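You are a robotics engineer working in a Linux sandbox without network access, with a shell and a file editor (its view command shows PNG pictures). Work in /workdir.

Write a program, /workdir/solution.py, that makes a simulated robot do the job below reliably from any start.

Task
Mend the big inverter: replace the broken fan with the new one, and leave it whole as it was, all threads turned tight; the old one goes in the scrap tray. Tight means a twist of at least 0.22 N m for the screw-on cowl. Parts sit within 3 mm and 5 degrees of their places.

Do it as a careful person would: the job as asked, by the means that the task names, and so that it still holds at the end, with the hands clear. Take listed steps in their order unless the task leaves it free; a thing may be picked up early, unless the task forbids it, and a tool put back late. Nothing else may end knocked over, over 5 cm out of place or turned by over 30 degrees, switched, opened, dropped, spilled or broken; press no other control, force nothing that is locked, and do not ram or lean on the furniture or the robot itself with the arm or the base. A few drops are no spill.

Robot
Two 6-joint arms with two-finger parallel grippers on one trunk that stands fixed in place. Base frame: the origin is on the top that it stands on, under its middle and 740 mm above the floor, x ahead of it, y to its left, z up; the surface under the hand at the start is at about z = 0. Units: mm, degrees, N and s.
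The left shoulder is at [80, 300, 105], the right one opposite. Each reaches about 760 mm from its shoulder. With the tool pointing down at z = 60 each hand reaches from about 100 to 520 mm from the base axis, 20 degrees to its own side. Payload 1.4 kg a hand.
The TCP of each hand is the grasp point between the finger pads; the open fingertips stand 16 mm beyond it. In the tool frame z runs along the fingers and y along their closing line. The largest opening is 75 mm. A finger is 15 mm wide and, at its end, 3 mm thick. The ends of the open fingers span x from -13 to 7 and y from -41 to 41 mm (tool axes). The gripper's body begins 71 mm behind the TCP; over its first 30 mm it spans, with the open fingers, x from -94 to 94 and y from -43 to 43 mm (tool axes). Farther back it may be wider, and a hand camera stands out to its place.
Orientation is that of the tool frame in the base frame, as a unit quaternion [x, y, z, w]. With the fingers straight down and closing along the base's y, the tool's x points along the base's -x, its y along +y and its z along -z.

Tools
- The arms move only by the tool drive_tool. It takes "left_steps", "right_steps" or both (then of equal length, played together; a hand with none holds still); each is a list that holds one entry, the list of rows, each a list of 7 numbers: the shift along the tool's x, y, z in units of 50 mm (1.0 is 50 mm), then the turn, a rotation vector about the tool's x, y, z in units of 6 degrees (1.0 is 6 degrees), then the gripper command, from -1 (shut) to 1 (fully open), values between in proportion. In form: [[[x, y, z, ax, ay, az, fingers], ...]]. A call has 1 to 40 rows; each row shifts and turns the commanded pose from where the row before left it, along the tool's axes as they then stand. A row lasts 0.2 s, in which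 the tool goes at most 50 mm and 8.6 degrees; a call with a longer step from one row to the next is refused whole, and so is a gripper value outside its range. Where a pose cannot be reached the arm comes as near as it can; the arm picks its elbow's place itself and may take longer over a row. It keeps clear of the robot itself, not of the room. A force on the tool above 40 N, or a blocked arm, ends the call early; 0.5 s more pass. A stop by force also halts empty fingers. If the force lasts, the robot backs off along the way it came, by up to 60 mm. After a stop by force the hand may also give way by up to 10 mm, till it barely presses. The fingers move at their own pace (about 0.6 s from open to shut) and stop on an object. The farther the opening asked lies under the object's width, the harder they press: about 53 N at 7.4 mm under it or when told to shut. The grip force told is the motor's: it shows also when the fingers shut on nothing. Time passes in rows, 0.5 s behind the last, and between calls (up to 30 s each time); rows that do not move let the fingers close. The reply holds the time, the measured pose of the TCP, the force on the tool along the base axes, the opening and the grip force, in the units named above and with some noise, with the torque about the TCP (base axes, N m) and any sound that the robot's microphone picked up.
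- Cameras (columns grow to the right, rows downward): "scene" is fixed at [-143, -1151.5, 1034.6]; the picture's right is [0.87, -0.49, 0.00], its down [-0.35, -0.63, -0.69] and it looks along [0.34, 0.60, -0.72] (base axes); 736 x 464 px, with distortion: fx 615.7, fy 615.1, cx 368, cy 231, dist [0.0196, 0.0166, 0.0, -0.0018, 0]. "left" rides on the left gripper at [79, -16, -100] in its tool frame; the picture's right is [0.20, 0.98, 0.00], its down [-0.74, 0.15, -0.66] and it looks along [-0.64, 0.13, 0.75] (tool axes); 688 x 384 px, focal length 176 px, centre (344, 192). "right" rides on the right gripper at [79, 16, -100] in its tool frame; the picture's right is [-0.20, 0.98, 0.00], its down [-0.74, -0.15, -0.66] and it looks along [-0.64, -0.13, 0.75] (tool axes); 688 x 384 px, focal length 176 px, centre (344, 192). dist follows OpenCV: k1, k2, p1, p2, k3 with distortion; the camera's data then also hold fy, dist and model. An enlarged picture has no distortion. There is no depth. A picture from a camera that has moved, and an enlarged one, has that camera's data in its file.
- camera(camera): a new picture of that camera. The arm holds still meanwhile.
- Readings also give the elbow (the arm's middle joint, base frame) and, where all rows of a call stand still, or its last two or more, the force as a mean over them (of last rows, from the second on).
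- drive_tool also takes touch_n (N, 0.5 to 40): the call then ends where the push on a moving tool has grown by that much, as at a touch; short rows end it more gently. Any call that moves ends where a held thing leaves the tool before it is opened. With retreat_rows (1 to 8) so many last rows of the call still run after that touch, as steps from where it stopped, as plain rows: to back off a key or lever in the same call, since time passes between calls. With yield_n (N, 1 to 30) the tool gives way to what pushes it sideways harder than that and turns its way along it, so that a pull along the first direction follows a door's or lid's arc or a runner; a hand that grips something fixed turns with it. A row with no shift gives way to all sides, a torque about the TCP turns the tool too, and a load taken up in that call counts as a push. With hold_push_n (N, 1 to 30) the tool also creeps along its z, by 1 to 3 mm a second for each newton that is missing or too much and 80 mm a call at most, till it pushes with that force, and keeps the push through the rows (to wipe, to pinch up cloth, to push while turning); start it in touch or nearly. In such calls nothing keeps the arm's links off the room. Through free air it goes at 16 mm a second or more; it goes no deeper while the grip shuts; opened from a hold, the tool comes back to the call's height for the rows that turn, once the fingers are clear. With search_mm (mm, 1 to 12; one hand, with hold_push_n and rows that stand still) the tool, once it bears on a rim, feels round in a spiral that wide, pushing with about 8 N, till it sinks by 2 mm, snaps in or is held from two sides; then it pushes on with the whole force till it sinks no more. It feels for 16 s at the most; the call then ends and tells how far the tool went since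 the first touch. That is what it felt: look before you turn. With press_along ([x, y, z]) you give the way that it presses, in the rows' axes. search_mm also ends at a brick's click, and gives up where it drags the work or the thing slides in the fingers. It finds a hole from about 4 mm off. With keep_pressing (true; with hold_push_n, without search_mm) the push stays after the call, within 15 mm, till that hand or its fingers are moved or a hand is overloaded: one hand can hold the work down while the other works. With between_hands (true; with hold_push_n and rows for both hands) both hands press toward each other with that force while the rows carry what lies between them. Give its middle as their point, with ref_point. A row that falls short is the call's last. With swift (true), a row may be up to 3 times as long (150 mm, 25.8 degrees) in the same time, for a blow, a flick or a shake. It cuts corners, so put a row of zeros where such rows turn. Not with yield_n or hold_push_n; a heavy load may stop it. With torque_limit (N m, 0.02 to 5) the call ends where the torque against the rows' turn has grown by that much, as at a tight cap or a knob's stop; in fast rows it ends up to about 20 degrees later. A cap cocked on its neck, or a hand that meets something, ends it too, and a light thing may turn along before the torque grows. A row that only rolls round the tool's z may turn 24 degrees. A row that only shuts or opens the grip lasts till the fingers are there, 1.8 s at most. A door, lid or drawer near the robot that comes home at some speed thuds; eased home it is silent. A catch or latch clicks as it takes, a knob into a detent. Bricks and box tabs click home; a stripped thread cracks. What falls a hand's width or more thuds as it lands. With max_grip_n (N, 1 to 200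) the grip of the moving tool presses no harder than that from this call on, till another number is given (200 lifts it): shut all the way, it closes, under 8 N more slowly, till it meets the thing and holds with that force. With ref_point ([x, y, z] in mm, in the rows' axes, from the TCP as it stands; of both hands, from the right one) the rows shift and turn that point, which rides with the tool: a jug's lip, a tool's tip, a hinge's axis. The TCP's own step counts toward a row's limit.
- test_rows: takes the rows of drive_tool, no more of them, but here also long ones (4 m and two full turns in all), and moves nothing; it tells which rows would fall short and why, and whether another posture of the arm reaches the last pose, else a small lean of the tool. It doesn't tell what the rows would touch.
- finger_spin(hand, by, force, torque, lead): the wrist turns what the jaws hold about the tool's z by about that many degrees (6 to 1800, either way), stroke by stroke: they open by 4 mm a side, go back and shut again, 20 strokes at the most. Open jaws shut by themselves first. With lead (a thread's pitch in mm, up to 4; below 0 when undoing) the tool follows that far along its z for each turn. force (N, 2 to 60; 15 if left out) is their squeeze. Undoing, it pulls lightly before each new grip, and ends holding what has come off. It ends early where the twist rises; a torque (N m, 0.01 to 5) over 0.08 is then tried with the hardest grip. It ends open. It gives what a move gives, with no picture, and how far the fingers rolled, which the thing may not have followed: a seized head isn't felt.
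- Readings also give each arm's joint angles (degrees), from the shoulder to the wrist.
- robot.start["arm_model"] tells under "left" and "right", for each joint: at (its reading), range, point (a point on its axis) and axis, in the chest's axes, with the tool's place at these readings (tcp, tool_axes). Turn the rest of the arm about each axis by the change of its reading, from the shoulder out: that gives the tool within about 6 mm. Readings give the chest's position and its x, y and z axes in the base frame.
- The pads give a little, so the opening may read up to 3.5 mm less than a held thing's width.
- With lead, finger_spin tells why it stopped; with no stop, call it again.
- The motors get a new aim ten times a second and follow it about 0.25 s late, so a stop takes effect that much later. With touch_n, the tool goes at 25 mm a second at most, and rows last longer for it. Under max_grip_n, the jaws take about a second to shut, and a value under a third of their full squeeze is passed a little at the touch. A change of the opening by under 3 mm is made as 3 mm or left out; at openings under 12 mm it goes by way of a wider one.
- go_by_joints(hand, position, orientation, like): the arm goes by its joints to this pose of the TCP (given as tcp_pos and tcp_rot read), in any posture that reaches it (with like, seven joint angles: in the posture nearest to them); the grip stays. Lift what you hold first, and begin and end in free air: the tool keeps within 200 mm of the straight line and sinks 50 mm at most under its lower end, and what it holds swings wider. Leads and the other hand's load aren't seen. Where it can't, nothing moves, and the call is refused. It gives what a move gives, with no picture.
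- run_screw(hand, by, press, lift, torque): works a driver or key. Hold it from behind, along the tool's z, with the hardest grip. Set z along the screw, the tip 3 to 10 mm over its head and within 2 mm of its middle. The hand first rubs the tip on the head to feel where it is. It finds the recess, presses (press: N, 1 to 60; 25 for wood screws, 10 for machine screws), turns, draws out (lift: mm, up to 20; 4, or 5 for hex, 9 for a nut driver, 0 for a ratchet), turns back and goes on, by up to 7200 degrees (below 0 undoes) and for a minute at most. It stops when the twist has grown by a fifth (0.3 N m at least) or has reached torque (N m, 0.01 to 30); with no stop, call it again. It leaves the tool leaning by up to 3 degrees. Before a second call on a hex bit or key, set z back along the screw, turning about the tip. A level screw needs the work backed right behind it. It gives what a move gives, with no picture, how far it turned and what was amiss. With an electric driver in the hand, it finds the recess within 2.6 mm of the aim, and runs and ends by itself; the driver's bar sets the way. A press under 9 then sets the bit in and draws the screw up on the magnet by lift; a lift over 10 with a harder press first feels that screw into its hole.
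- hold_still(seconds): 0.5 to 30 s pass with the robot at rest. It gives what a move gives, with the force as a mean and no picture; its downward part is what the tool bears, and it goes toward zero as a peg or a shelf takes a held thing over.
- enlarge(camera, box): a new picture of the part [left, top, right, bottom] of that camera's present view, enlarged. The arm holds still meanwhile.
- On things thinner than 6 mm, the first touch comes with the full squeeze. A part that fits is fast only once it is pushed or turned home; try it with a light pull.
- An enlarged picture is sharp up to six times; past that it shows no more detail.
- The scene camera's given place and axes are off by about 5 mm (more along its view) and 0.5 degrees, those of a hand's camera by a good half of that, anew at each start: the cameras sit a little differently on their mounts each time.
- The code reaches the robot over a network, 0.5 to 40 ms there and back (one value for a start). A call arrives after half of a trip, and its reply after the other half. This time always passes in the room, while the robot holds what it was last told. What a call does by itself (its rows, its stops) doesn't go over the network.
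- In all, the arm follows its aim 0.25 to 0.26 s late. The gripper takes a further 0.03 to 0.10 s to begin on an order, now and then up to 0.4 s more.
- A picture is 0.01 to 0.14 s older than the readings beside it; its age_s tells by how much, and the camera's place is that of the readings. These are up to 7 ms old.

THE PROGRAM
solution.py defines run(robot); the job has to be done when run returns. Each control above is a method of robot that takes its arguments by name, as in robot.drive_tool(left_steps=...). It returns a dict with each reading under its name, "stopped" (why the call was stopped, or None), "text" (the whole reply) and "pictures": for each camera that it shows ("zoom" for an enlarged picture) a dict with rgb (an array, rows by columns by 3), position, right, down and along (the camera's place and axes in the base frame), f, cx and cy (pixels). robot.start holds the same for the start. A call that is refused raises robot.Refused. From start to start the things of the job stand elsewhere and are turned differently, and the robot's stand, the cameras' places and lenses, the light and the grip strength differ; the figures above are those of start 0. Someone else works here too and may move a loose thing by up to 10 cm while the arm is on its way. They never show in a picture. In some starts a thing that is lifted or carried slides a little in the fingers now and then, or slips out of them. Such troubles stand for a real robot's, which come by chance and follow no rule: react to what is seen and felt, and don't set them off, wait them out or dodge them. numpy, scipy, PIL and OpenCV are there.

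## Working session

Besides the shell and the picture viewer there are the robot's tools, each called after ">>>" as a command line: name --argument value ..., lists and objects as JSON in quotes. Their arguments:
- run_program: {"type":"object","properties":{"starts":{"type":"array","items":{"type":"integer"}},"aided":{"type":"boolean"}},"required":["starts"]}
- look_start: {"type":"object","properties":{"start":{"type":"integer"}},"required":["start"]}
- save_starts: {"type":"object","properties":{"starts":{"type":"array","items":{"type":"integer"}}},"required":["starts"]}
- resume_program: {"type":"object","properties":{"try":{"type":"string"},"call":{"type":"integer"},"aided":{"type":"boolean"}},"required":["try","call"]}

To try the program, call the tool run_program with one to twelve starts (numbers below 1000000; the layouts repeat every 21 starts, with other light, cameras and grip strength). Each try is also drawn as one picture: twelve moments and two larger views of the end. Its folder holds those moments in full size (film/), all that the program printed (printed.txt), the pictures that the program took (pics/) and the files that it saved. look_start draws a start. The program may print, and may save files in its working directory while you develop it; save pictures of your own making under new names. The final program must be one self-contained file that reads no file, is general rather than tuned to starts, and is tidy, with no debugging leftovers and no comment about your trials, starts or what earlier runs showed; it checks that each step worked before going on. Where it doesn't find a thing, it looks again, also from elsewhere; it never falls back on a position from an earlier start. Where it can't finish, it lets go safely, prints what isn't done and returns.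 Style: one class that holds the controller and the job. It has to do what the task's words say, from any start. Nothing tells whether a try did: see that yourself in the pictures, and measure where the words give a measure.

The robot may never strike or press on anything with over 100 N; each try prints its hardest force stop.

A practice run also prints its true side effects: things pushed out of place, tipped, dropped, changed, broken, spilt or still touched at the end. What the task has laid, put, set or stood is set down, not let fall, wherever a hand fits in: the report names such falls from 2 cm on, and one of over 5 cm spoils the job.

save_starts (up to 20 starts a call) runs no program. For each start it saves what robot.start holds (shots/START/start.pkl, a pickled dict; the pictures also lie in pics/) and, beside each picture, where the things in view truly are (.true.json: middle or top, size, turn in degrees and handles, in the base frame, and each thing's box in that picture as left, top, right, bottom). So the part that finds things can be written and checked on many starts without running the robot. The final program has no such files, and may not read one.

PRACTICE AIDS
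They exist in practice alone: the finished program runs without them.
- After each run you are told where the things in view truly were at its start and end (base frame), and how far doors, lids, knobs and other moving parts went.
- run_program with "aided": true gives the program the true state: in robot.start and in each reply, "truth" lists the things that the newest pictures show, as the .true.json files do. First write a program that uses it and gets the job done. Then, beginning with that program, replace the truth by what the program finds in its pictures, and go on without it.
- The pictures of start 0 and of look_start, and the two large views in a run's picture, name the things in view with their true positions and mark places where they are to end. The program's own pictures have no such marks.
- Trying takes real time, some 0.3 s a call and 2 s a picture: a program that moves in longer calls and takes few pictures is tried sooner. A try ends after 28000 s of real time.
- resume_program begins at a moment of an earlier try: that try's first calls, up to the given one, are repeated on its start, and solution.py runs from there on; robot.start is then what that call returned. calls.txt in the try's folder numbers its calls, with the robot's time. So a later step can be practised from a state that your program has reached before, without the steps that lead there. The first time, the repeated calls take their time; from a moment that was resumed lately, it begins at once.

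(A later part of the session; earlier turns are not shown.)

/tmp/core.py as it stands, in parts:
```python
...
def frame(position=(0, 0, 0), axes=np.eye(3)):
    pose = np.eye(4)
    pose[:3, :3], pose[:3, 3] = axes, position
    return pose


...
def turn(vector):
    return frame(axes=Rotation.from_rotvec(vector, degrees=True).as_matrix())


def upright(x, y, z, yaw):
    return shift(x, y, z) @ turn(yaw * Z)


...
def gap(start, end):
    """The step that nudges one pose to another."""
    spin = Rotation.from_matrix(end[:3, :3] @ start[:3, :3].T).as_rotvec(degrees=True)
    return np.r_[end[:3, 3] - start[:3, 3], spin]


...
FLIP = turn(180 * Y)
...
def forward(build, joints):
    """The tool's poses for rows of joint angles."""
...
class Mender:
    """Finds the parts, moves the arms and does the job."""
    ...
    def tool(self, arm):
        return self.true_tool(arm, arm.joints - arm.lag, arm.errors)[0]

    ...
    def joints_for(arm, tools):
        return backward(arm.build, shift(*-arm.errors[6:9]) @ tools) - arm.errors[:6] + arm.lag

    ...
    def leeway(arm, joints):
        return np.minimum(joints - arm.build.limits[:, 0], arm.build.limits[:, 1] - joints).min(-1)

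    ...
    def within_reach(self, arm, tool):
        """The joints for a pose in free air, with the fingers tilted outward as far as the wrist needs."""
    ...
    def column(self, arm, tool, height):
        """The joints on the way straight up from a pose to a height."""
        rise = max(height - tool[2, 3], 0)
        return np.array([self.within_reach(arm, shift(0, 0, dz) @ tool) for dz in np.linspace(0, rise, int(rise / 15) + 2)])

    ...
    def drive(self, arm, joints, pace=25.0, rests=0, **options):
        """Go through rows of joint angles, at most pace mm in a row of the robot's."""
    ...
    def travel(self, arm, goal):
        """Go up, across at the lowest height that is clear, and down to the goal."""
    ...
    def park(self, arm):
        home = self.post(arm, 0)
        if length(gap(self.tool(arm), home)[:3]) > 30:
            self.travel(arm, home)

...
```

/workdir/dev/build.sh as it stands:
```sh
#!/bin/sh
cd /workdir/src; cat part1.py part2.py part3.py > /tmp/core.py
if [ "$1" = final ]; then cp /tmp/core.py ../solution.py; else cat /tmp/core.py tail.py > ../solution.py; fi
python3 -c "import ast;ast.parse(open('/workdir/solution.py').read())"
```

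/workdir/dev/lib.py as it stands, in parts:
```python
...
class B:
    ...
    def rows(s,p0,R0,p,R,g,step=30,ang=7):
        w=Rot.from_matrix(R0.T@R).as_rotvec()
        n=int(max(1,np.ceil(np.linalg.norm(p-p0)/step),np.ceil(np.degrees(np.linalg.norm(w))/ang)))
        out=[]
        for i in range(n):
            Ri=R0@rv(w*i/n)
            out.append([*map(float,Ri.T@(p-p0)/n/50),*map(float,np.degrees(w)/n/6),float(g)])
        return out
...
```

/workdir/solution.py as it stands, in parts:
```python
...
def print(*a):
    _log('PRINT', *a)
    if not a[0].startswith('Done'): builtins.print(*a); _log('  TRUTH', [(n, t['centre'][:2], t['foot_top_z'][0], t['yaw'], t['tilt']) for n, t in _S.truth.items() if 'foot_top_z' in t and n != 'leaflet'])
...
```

View /workdir/pics/a.png

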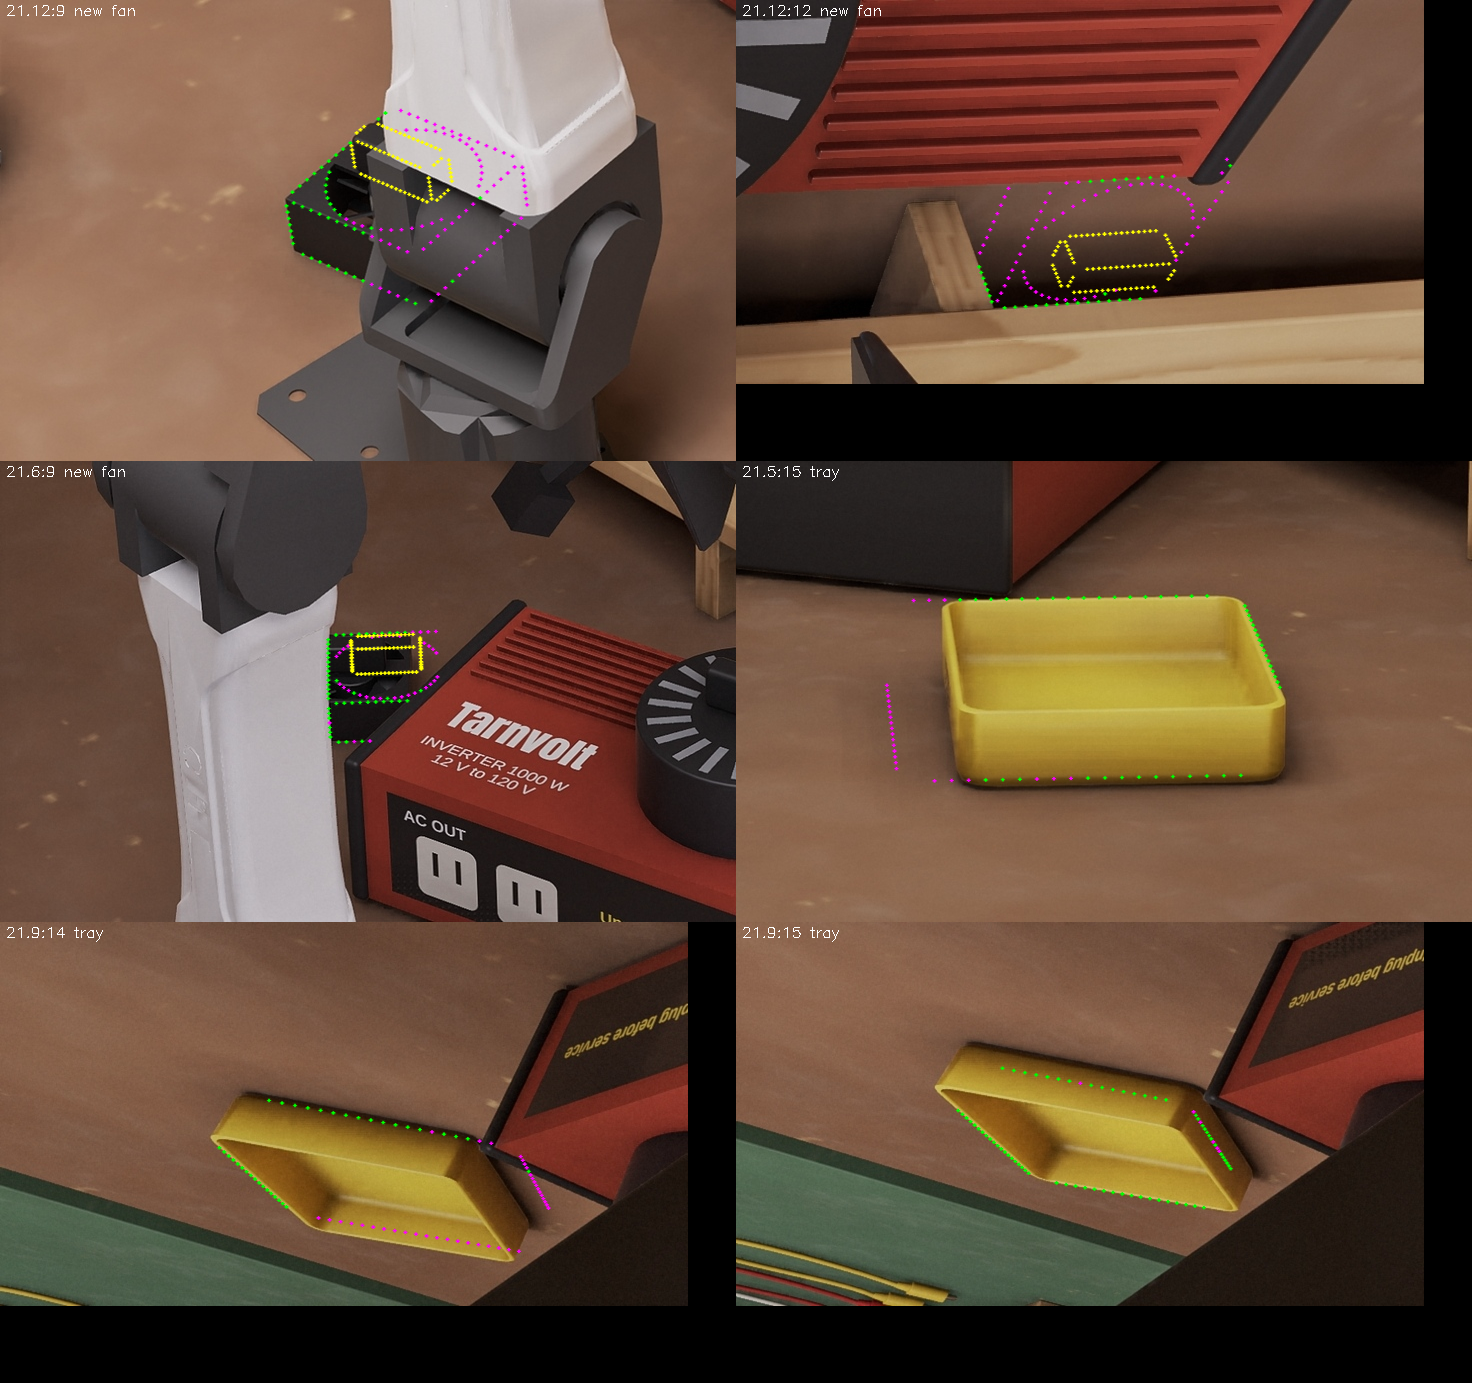

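```bash
cd /workdir; dev/build.sh; cp /tmp/core.py solution.py; cat >> solution.py <<'E'

def run(robot):
    m=Mender(robot); L,R=m.arms
    for arm in m.arms: m.drive(arm, m.column(arm, m.tool(arm), 215)[1:], 15)
    for arm in m.arms: m.park(arm)
    def test(arm,tool,full=False):
        j=m.joints_for(arm,tool)[0]; rows=[]; cur=arm.command
        hi=m.within_reach(arm,frame([*tool[:2,3],max(tool[2,3],190)],tool[:3,:3]))
        for g in forward(arm.build,np.vstack([np.linspace(arm.joints,hi,5)[1:],j])):
            st=gap(cur,g); ax=cur[:3,:3].T; rows.append([*(ax@st[:3]/50).tolist(),*(ax@st[3:]/6).tolist(),1]); cur=g
        r=robot.test_rows(**{f'{arm.name}_steps':[rows]})
        if full: print({k:v for k,v in r.items() if k!='pictures'})
        return f'lee{m.leeway(arm,j):.0f} '+r['text'][:230]
    def P(arm,b,r,z,tilt,roll=0): return upright(*arm.build.base[:2],0,b)@upright(r,0,z,roll)@turn(-tilt*Y)@FLIP
    print(test(R,upright(295,196,76,96)@turn(-30*Y)@FLIP,True))
    print(test(R,P(R,0,170,205,8),True))
    for a in [(0,150,205,8),(0,120,230,15),(0,120,260,22),(60,170,205,8),(90,170,205,8),(110,170,205,8),(-100,170,205,8),(65,144,45,0),(65,144,45,-15),(65,144,45,0,38),(65,144,45,-15,38),(65,144,45,0,-52),(65,144,45,10,-52),(65,120,45,-15),(65,120,45,0,90),(65,100,45,-30)]:
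        print(a,test(R,P(R,*a)))
    for x,y,yaw,tilt in [(99,9,87,10),(99,9,-3,10),(99,9,177,10),(70,9,87,10),(132,170,67,20),(132,170,67,30),(200,200,70,30),(100,100,85,20),(60,150,90,20)]:
        print(x,y,yaw,tilt,test(R,upright(x,y,45,yaw)@turn(-tilt*Y)@FLIP))
    m.travel(L,P(L,0,150,215,10)); print('left retracted')
    for x,y,yaw,tilt in [(295,196,96,30),(295,196,6,30),(132,170,67,20),(200,200,70,30),(200,240,70,30),(130,220,80,30)]:
        print(x,y,yaw,tilt,test(R,upright(x,y,45,yaw)@turn(-tilt*Y)@FLIP))
    m.travel(R,P(R,30,170,205,8)); robot.camera(camera='right'); robot.camera(camera='left'); robot.camera(camera='scene')
E
```

```text
(no output)
```

>>> run_program --starts '[12]' --aided true

```text
start 12: the program crashed; ended at 9 s after 21 calls; force stops 0; side effects: none; picture: runs/022_start12/film.png
truly, at the start (base frame, mm): big inverter middle [359.0, -201.0, 49.0], turned -92.0 degrees; new fan middle [121.0, -170.0, 21.0], turned 103.0 degrees; screw-on cowl middle [358.0, -246.0, 118.0], turned -92.0 degrees; mend scrap top [296.0, -593.0, 4.0], turned -76.0 degrees; scrap tray middle [296.0, -593.0, 15.0], turned -76.0 degrees
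truly, at the end (base frame, mm): big inverter middle [359.0, -201.0, 49.0], turned -92.0 degrees; new fan middle [121.0, -170.0, 21.0], turned 103.0 degrees; screw-on cowl middle [358.0, -246.0, 118.0], turned -92.0 degrees; mend scrap top [296.0, -593.0, 4.0], turned -76.0 degrees; scrap tray middle [296.0, -593.0, 15.0], turned -76.0 degrees; leaflet middle [654.0, -362.0, 203.0], turned -90.0 degrees
op': [296.0, -593.0, 4.0], 'size': [134.0, 114.0], 'yaw': -76.0}, {'name': 'scrap tray', 'centre': [296.0, -593.0, 15.0], 'size': [140.0, 120.0, 30.0], 'yaw': -76.0, 'tilt': 0, 'foot_top_z': [0.0, 30.0]}, {'name': 'leaflet', 'centre': [654.0, -362.0, 203.0], 'size': [420.0, 193.0, 265.0], 'yaw': -90.0, 'tilt': 0, 'foot_top_z': [70.0, 335.0]}]}
lee-1 every row is in reach
(0, 150, 205, 8) lee-3 right hand would fall short: row 5 (row 5: joint 4 at its end (1 is at the shoulder); short by 1.0 mm and 4.0 degrees; no clear posture reaches the last pose from here; it does with the tool turned by [10.0, -11.0, 1.0] degrees ab
(0, 120, 230, 15) lee-7 right hand would fall short: row 5 (row 5: joint 4 at its end (1 is at the shoulder); short by 1.0 mm and 11.0 degrees; no clear posture reaches the last pose from here; it does with the tool turned by [0.0, -15.0, 0.0] degrees ab
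(0, 120, 260, 22) lee-8 right hand would fall short: row 5 (row 5: joint 4 at its end (1 is at the shoulder); short by 2.0 mm and 11.0 degrees; no clear posture reaches the last pose from here; it does with the tool turned by [0.0, -15.0, 0.0] degrees ab
(60, 170, 205, 8) lee-1 every row is in reach
(90, 170, 205, 8) lee-1 every row is in reach
(110, 170, 205, 8) lee-1 every row is in reach
(-100, 170, 205, 8) lee-1 every row is in reach
(65, 144, 45, 0) lee29 right hand would fall short: row 5 (row 5: the arm would meet the robot's body; short by 6.0 mm and 1.0 degrees; no clear posture reaches the last pose from here; it does with the tool turned by [-7.0, -13.0, 0.0] degrees about th
(65, 144, 45, -15) lee21 every row is in reach
(65, 144, 45, 0, 38) lee28 every row is in reach
(65, 144, 45, -15, 38) lee22 every row is in reach
(65, 144, 45, 0, -52) lee28 every row is in reach
(65, 144, 45, 10, -52) lee30 every row is in reach
(65, 120, 45, -15) lee21 every row is in reach
Traceback (most recent call last):
  File "solution.py", line 1299, in run
    print(a,test(R,P(R,*a)))
            ~~~~^^^^^^^^^^^
  File "solution.py", line 1289, in test
    hi=m.within_reach(arm,frame([*tool[:2,3],max(tool[2,3],190)],tool[:3,:3]))
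  File "solution.py", line 557, in within_reach
    raise Setback(f"a pose is beyond the {arm.name} arm")
<run_path>.Setback: a pose is beyond the right arm
```

```bash
cd /workdir && ls && wc -l src/* dev/*
```

```text
dev
pics
runs
shots
solution.py
src
start0
    384 src/part1.py
     49 src/part2.py
    848 src/part3.py
     61 src/tail.py
      0 dev/__pycache__
      4 dev/brief.sh
      4 dev/build.sh
     26 dev/cam.py
   2718 dev/err.pkl
     34 dev/ev.py
      8 dev/fing.pkl
     74 dev/fit.py
     43 dev/kin.py
     38 dev/lib.py
     76 dev/lib2.py
     16 dev/mont.py
     52 dev/ov.py
     13 dev/pl.py
     14 dev/rerun.py
      7 dev/st.py
     15 dev/t1.py
     54 dev/t2.py
     36 dev/t3.py
     25 dev/t4.py
     31 dev/t5.py
     21 dev/t6.py
     57 dev/u1.py
     14 dev/u2.py
     18 dev/u3.py
     60 dev/u4.py
     56 dev/u5.py
     17 dev/u6.py
   4873 totalwc: dev/__pycache__: Is a directory
```

```bash
cd /workdir && cat src/part1.py
```

```text
"""Mend the big inverter: cowl off, filter out, change the fan, filter in, cowl on tight.

Lengths are in mm and angles in degrees. A pose is a 4 x 4 matrix. The frame of a thing lies in
the middle of its underside, x along its grip bar; that of the inverter lies under its neck.
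"""
from types import SimpleNamespace as Record

import cv2
import numpy as np
from scipy.ndimage import gaussian_filter1d, maximum_filter
from scipy.optimize import least_squares
from scipy.spatial import ConvexHull
from scipy.spatial.transform import Rotation

X, Y, Z = np.eye(3)
SOFT = 0.06


def frame(position=(0, 0, 0), axes=np.eye(3)):
    pose = np.eye(4)
    pose[:3, :3], pose[:3, 3] = axes, position
    return pose


def shift(x, y, z):
    return frame((x, y, z))


def turn(vector):
    return frame(axes=Rotation.from_rotvec(vector, degrees=True).as_matrix())


def upright(x, y, z, yaw):
    return shift(x, y, z) @ turn(yaw * Z)


def nudged(pose, step):
    """The pose shifted by step[:3] and turned about its own origin by step[3:]."""
    return frame(pose[:3, 3] + step[:3], turn(step[3:])[:3, :3] @ pose[:3, :3])


def gap(start, end):
    """The step that nudges one pose to another."""
    spin = Rotation.from_matrix(end[:3, :3] @ start[:3, :3].T).as_rotvec(degrees=True)
    return np.r_[end[:3, 3] - start[:3, 3], spin]


def placed(pose, points):
    """Points of a frame, or of each in a stack of frames, in the frame that the pose is given in."""
    return points @ np.swapaxes(pose[..., :3, :3], -1, -2) + pose[..., None, :3, 3]


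def heading(pose):
    return np.degrees(np.arctan2(pose[1, 0], pose[0, 0]))


def lean(pose):
    return np.degrees(np.arccos(np.clip(pose[2, 2], -1, 1)))


def wrapped(angle, period=360):
    return (angle + period / 2) % period - period / 2


def length(vectors):
    return np.linalg.norm(vectors, axis=-1)


def grid(*ranges):
    return np.stack(np.meshgrid(*ranges, indexing="ij"), -1).reshape(-1, len(ranges)).astype(float)


def around(half, step):
    return step * np.arange(-round(half / step), round(half / step) + 1)


def solid(corners):
    """A convex body, as its corners and the planes of its faces."""
    corners = np.array(corners, float)
    return Record(corners=corners, planes=np.unique(ConvexHull(corners).equations.round(5), axis=0))


def block(xs, ys, zs):
    return solid(grid(xs, ys, zs))


def drum(radii, zs, angles=range(0, 360, 20), middle=(0, 0)):
    radius, angle, z = grid(radii, np.radians(angles), zs).T
    return solid(np.c_[middle[0] + radius * np.cos(angle), middle[1] + radius * np.sin(angle), z])


def edge(start, end, lighter, faces=(Z, Z), count=1):
    """Samples of an edge: point, direction, way to its lighter side, two normals that must face the camera."""
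    start, end = np.array(start, float), np.array(end, float)
    return np.array([[start + (end - start) * (i + 0.5) / count, (end - start) / length(end - start), lighter, *faces]
                     for i in range(count)])


def tinted(tint, *edges):
    """Edges with a sixth row: the weights of red, green and blue by which one side is lighter."""
    edges = np.vstack(edges)
    return np.concatenate([edges, np.tile(tint, (len(edges), 1, 1))], axis=1)


def spun(count, *edges):
    """Edges repeated evenly round z."""
    return np.vstack([np.vstack(edges) @ turn(360 * i / count * Z)[:3, :3].T for i in range(count)])


def circle(radius, z, lighter, face=Z, count=48):
    return spun(count, edge((radius, -1, z), (radius, 1, z), lighter, (face, face)))


def outline(half_x, half_y, z, outward, facing=0, step=4, corner=2):
    """A rectangle, lighter outside (outward 1) or inside (-1), of walls that face the camera (1) or not (-1)."""
    return spun(2, *[edge(out * side - along * (half - corner) + z * Z, out * side + along * (half - corner) + z * Z,
                          outward * out, (facing * out if facing else Z, Z), round(2 * (half - corner) / step))
                     for out, side, along, half in ((X, half_x, Y, half_y), (Y, half_y, X, half_x))])


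def silhouette(half, height, outward):
    """The outline of a square box against what lies behind it."""
    uprights = [edge((half, side * half, 2), (half, side * half, height - 2), outward * side * Y, (X, -side * Y), 7)
                for side in (1, -1)]
    return np.vstack([outline(half, half, height, outward, -1), outline(half, half, 0, outward, 1), spun(4, *uprights)])


def stripes(count, inner, outer, half_width, z, samples):
    return spun(count, *[edge((inner, side * half_width, z), (outer, side * half_width, z), -side * Y, count=samples)
                         for side in (1, -1)])


def bar_lines(half_x, half_y, low, high):
    """The straight edges of a grip bar, each as its own set of samples."""
    lines = [((x, -half_y, z), (x, half_y, z)) for x in (-half_x, half_x) for z in (low, high)]
    lines += [((-half_x, y, z), (half_x, y, z)) for y in (-half_y, half_y) for z in (low, high)]
    lines += [((x, y, low), (x, y, high)) for x in (-half_x, half_x) for y in (-half_y, half_y)]
    return [edge(start, end, (1, 1, 1), count=round(length(np.subtract(end, start))))[2:-2] for start, end in lines]


PALE, BLUE, BROWN = (0, 0.5, 0.5), (0, 0, 1), (1.3, 0, -0.9)
RED, YELLOW, NEUTRAL = (1, -0.5, -0.5), (0.2, 0.8, -1), (-1, 0, 1)


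def fan_model(hue, *edges):
    hole = circle(27.9, 25, X)
    return Record(
        top=25, height=41, radius=34, span=42, period=180, likeness=90, hue=hue, bar=bar_lines(17.7, 5.7, 25, 40.7),
        edges=np.vstack([tinted(PALE, hole[abs(hole[:, 0, 1]) > 8]), *edges]),
        solids=[block((-30, 30), (-30, 30), (0, 25)), block((-18, 18), (-6, 6), (25, 41))],
        entry=86, seat=55, rest=57, hold=35.5, widths=(12, 36), grips=range(0, 360, 90), rise=50)


def inverter_model():
    body = [block((-178, -31), (-78, 78), (0, 85)), block((31, 88), (-78, 78), (0, 85)),
            block((-31, 31), (31, 78), (0, 85)), block((-31, 31), (-78, -31), (0, 85))]
    neck = [drum((46.7, 50.3), (85, 98), (a, a + 15, a + 30)) for a in range(0, 360, 30)]
    lid = outline(125, 75.2, 85, -1, 0, 10)
    lid[:, 0, 0] -= 45
    edges = tinted(RED, lid, outline(35, 35, 85, 1), circle(50.3, 98, X, -X), circle(50.3, 85, X, X),
                   circle(46.7, 98, -X, X), circle(46.7, 85, -X, -X))
    return Record(top=85, radius=70, span=62, period=360, likeness=360, hue=None, bar=[], edges=edges, solids=body + neck)


MODELS = {
    "inverter": inverter_model(),
    "cowl": Record(
        top=44, height=64, radius=55, span=55, period=180, likeness=18, hue=NEUTRAL, bar=bar_lines(23.7, 6.7, 44, 63.7),
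        edges=tinted(PALE, stripes(20, 31.5, 48.5, 2.25, 44, 3), circle(30, 44, X, Z, 20), circle(50, 44, -X, Z, 20)),
        solids=[drum([55], (0, 44)), block((-24, 24), (-7, 7), (44, 64))],
        entry=98, seat=86, rest=92, hold=55.5, widths=(14, 48), grips=range(0, 360, 90), rise=42),
    "filter": Record(
        top=19, height=34, radius=45, span=45, period=60, likeness=60, hue=NEUTRAL, bar=[],
        edges=tinted(PALE, stripes(6, 11, 39, 1.6, 19.8, 6), circle(40.9, 19, X), circle(45.1, 19, -X, -X)),
        solids=[drum([45], (0, 19)), drum([9], (19, 34))],
        entry=98, seat=85, rest=85, hold=30, widths=(17, 17), grips=range(0, 360, 30), rise=36),
    "old fan": fan_model(NEUTRAL, tinted(BLUE, silhouette(30, 25, -1))),
    "new fan": fan_model((-1.5, 0, 1), tinted(BROWN, silhouette(30, 25, 1)), tinted(PALE, outline(30, 30, 24.6, -1, 1))),
    "tray": Record(
        top=30, radius=60, span=90, period=180, likeness=180, hue=(0, 1, -1), bar=[],
        edges=tinted(YELLOW, outline(70, 60, 30, -1, -1, 6, 10), outline(68, 58, 1, -1, 1, 6, 10)),
        solids=[block((-68, 68), (-58, 58), (1, 4))] + [block((s * 66, s * 68), (-58, 58), (1, 30)) for s in (1, -1)]
        + [block((-68, 68), (s * 56, s * 58), (1, 30)) for s in (1, -1)]),
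}


def finger_solids(opening):
    corners = np.array([(5, 0, 17), (-7.5, 0, 17), (5, 3.5, 17), (-7.5, 3.5, 17), (-71, 0, -58), (-71, 24, -58),
                        (4, 0, -58), (4, 24, -58)])
    return [solid((corners + (0, opening / 2, 0)) * (1, side, 1)) for side in (1, -1)]


def finger_shape(opening, camera_side):
    """The outlines of the far and the near fingertip, as the hand's camera sees them."""
    outlines = {-1: [(-25.1, 0.6, -5.1), (-7.2, 0.8, 16.6), (4.6, 1.05, 16.8), (4.7, 2.75, 16.8), (3.9, 6, 4.3),
                     (2.95, 9.05, -7.4)],
                1: [(-24.8, 0.75, -4.9), (-5.75, 0.65, 17.6), (4.1, 1.5, 16.45), (4.15, 3.2, 16.45), (3.8, 5.85, 4.25),
                    (2.75, 8.55, -7.5)]}
    edges = []
    for nearness, corners in outlines.items():
        side = nearness * camera_side
        corners = (np.array(corners) + (0, opening / 2, 0)) * (1, side, 1)
        lighter = (-side * Y, -side * Y, Z, side * Y, side * Y)
        for start, end, way, count in zip(corners, corners[1:], lighter, (10, 4, 2, 6, 6)):
            edges.append(edge(start + 0.1 * (end - start), end - 0.1 * (end - start), way, (-Z, -Z), count))
    return Record(edges=tinted((1, 0, 0), *edges), solids=[])


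def camera_pose(picture):
    axes = Rotation.from_matrix(np.array([picture["right"], picture["down"], picture["along"]]).T).as_matrix()
    return frame(picture["position"], axes)


def view_of(picture, pose):
    return Record(rgb=np.asarray(picture["rgb"], np.float32), pose=pose, dist=picture.get("dist"),
                  focal=np.array([picture["f"], picture.get("fy", picture["f"])]),
                  centre=np.array([picture["cx"], picture["cy"]]))


def project(view, points):
    local = (points - view.pose[:3, 3]) @ view.pose[:3, :3]
    flat = local[..., :2] / np.maximum(local[..., 2:], 1)
    if view.dist is not None:
        square = np.minimum((flat ** 2).sum(-1, keepdims=True), 4)
        flat = flat * (1 + square * (view.dist[0] + square * view.dist[1]))
    return flat * view.focal + view.centre


def pixels_per_mm(view, point):
    return view.focal[0] / max((point - view.pose[:3, 3]) @ view.pose[:3, 2], 30)


def sample(image, pixels, outside=0.0):
    """The image at rows and columns of pixel places."""
    pixels = np.clip(pixels, -9, 9999).astype(np.float32)
    return np.concatenate([cv2.remap(image, part, None, cv2.INTER_LINEAR, borderValue=(outside,) * 4)
                           for part in np.array_split(pixels, len(pixels) // 30000 + 1)])


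def hidden(eye, points, bodies):
    """Which points lie behind one of the bodies, a list of (pose, solid, slack)."""
    covered = np.zeros(len(points), bool)
    for pose, body, slack in bodies:
        normals = body.planes[:, :3] @ pose[:3, :3].T
        height = (points - pose[:3, 3]) @ normals.T + body.planes[:, 3] - slack
        rate = (eye - points) @ normals.T + 1e-9
        enters = np.where(rate < 0, -height / rate, 0).max(1)
        leaves = np.where(rate > 0, -height / rate, 1).min(1)
        covered |= np.maximum(enters, 0) < np.minimum(leaves, 1)
    return covered


def visible(view, pose, shape, bodies=()):
    """The samples of a shape's edges that neither it nor other bodies hide."""
    edges, bodies = shape.edges, [(pose, part, -0.8) for part in shape.solids] + list(bodies)
    points, eye = placed(pose, edges[:, 0]), view.pose[:3, 3]
    rays = (eye - points) / length(eye - points)[:, None]
    pixels = project(view, points)
    inside = ((pixels > 4) & (pixels < np.array(view.rgb.shape[1::-1]) - 5)).all(1)
    facing = ((rays[:, None] * (edges[:, 3:5] @ pose[:3, :3].T)).sum(2) > 0.01).all(1)
    return edges[inside & facing & ~hidden(eye, points, bodies)]


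def edge_pixels(view, pose, edges):
    """Where the samples fall in the picture, and the unit steps across to their lighter sides."""
    pixels, ahead, aside = (project(view, placed(pose, edges[:, 0] + 0.1 * way)) for way in (0, edges[:, 1], edges[:, 2]))
    across = (ahead - pixels)[:, ::-1] * (-1, 1)
    across *= (np.sign((across * (aside - pixels)).sum(1)) / (length(across) + 1e-12))[:, None]
    return pixels, across


def slope_fields(view, blur):
    """The slopes of each colour along the picture's rows and columns, as shares of the brightness."""
    smooth = cv2.GaussianBlur(view.rgb, (0, 0), blur)
    return [np.gradient(smooth, axis=axis) * np.float32(blur) / (smooth.mean(2, keepdims=True) + 15) for axis in (1, 0)]


def match(view, fields, pose, shape, offsets, bodies=()):
    """How well (up to 1) the edges lie on the picture's slopes, for the pose shifted by each of the offsets."""
    edges = visible(view, pose, shape, bodies)
    if len(edges) < 6:
        return np.zeros(len(offsets))
    across = edge_pixels(view, pose, edges)[1]
    pixels = project(view, placed(pose, edges[:, 0]) + offsets[:, None])
    right, down = (np.einsum("ijk,jk->ij", sample(field, pixels), edges[:, 5]) for field in fields)
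    return ((right * across[:, 0] + down * across[:, 1]) / (np.hypot(right, down) + SOFT)).sum(1) / (len(edges) + 6)


def find_edges(view, pose, edges, reach):
    """For each sample the nearby point of the picture where it gets lighter fastest, and how clearly."""
    pixels, across = edge_pixels(view, pose, edges)
    steps = around(reach + 3, 0.5)
    lines = pixels[:, None] + steps[:, None] * across[:, None]
    colours = np.mean([sample(view.rgb, lines + side * across[:, None, ::-1] * (-1, 1)) for side in around(2, 1)], 0)
    slopes = 2 * gaussian_filter1d((colours * edges[:, None, 5]).sum(2), 1.8, axis=1, order=1)
    favoured = slopes * np.exp(-0.35 * (steps / reach) ** 2)
    best, row = favoured[:, 6:-6].argmax(1) + 6, np.arange(len(edges))
    before, peak, after = (slopes[row, best + i] for i in (-1, 0, 1))
    offset = steps[best] + 0.25 * np.clip((before - after) / np.minimum(before - 2 * peak + after, -1e-6), -2, 2)
    clarity = peak / (colours[row, best].mean(1) + 15) * (peak + 0.2 >= np.maximum(before, after))
    return pixels + offset[:, None] * across, across, np.clip((clarity - 0.008) / 0.04, 0, 1)


def fit(view, pose, shape, spread, bodies=(), reach=3.0):
    """Fit a shape to a picture, from a pose that is known to within spread (six values).

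    Gives the pose, the share of the visible samples that lie on an edge, and their number.
    """
    prior, firmness = pose, np.diag(np.array(spread, float) ** -2)
    scale = pixels_per_mm(view, placed(pose, shape.edges[:, 0]).mean(0))
    for span in np.maximum([reach * scale, 0.7 * reach * scale, 0.4 * reach * scale, 3, 2], 2):
        shown = visible(view, pose, shape, bodies)
        if len(shown) < 12:
            return prior, 0.0, 0
        found, across, clarity = find_edges(view, pose, shown, span)
        for narrowing in (2, 3, 4.5, 6):
            points = placed(pose, shown[:, 0])
            pixels = project(view, points)
            misses = ((found - pixels) * across).sum(1)
            rates = np.stack([((project(view, points + 0.01 * way) - pixels) * across).sum(1) for way in (X, Y, Z)], 1)
            rates = 100 * np.c_[rates, np.radians(np.cross(points - pose[:3, 3], rates))]
            noise = max(0.8, span / narrowing)
            weighted = rates.T * clarity / (1 + (misses / noise) ** 2) ** 2 / noise ** 2
            pose = nudged(pose, np.linalg.solve(weighted @ rates + firmness,
                                                weighted @ misses + firmness @ gap(pose, prior)))
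    good = (abs(misses) < 1.2) & (clarity > 0.1)
    return pose, good.mean(), int(good.sum())


def blobs(view, model, z, xs, ys, step=4.0):
    """Places, best first, where a patch of the thing's hue and size stands out on all sides."""
    xs, ys = (np.arange(low - 120, high + 120, step) for low, high in (xs, ys))
    points = grid(xs, ys, [z + model.top]).reshape(len(xs), len(ys), 3)
    hues = cv2.GaussianBlur(np.log(view.rgb + 8) @ np.float32(model.hue), (0, 0), 1)
    plan = sample(hues, project(view, points), np.nan)
    plan[np.isnan(plan)] = np.median(hues)
    x, y = np.meshgrid(*[around(1.6 * model.radius + 16, step)] * 2, indexing="ij")
    radius, sector = np.hypot(x, y), np.arctan2(y, x) // (np.pi / 4) % 8
    ring = (radius > 1.6 * model.radius) & (radius < 1.6 * model.radius + 16)
    inner, *outer = (cv2.filter2D(plan, -1, (mask / mask.sum()).astype(np.float32))
                     for mask in [radius < 0.9 * model.radius] + [ring & (sector == i) for i in range(8)])
    contrast = inner - np.sort(outer, axis=0)[2:7].mean(0)
    border = round(120 / step)
    peaks = (contrast == maximum_filter(contrast, round(model.radius / step))) & (contrast > 0.04)
    peaks[:border] = peaks[-border:] = peaks[:, :border] = peaks[:, -border:] = False
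    order = np.argsort(-contrast[peaks])
    return points[peaks][order] - model.top * Z, contrast[peaks][order]


def bar_evidence(view, pose, model, bodies):
    """How clearly the picture shows lines, lighter or darker, where the grip bar has its edges."""
    total, step = 0.0, pixels_per_mm(view, pose[:3, 3] + model.top * Z) / 4
    for line in model.bar:
        shown = visible(view, pose, Record(edges=line, solids=model.solids), bodies)
        if len(shown) > 3:
            pixels, across = edge_pixels(view, pose, shown)
            grey = sample(view.rgb, pixels[:, None] + around(8, 1)[:, None] * step * across[:, None]).mean(2)
            slopes = np.median(gaussian_filter1d(np.log(grey + 10), 1.5, axis=1, order=1), axis=0)[4:-4]
            total += length(pixels[-1] - pixels[0]) * np.tanh(abs(slopes).max() / 0.02)
    return total


def recognise(view, model, guesses, offsets, spread, bodies=(), enough=0.6):
    """The thing's pose, fitted from the likeliest of the shifted guesses, or None where it isn't there."""
    fields = slope_fields(view, max(1.3 * pixels_per_mm(view, guesses[0][:3, 3] + model.top * Z), 1))
    scores = np.array([match(view, fields, guess, model, offsets, bodies) for guess in guesses])
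    turns, fits = np.array([gap(guesses[0], guess)[3:] for guess in guesses]), []
    for _ in range(4):
        guess, offset = np.unravel_index(scores.argmax(), scores.shape)
        pose = shift(*offsets[offset]) @ guesses[guess]
        for reach in (3, 2):
            pose, share, count = fit(view, pose, model, spread, bodies, reach)
        fits.append((share * count / (count + 6), share >= enough and count >= 22, pose))
        if share > 0.85 and count > 40:
            break
        scores[np.ix_(length(turns - turns[guess]) < 9, length(offsets - offsets[offset]) < 5)] = -1
    _, found, pose = max(fits, key=lambda entry: entry[0])
    return pose if found else None


def along_bar(view, pose, model, bodies):
    """Of the turns in which a thing's body looks alike, that which its grip bar shows."""
    turns = [pose @ turn(angle * Z) for angle in range(0, model.period, model.likeness)]
    return max(turns, key=lambda turned: bar_evidence(view, turned, model, bodies))
```

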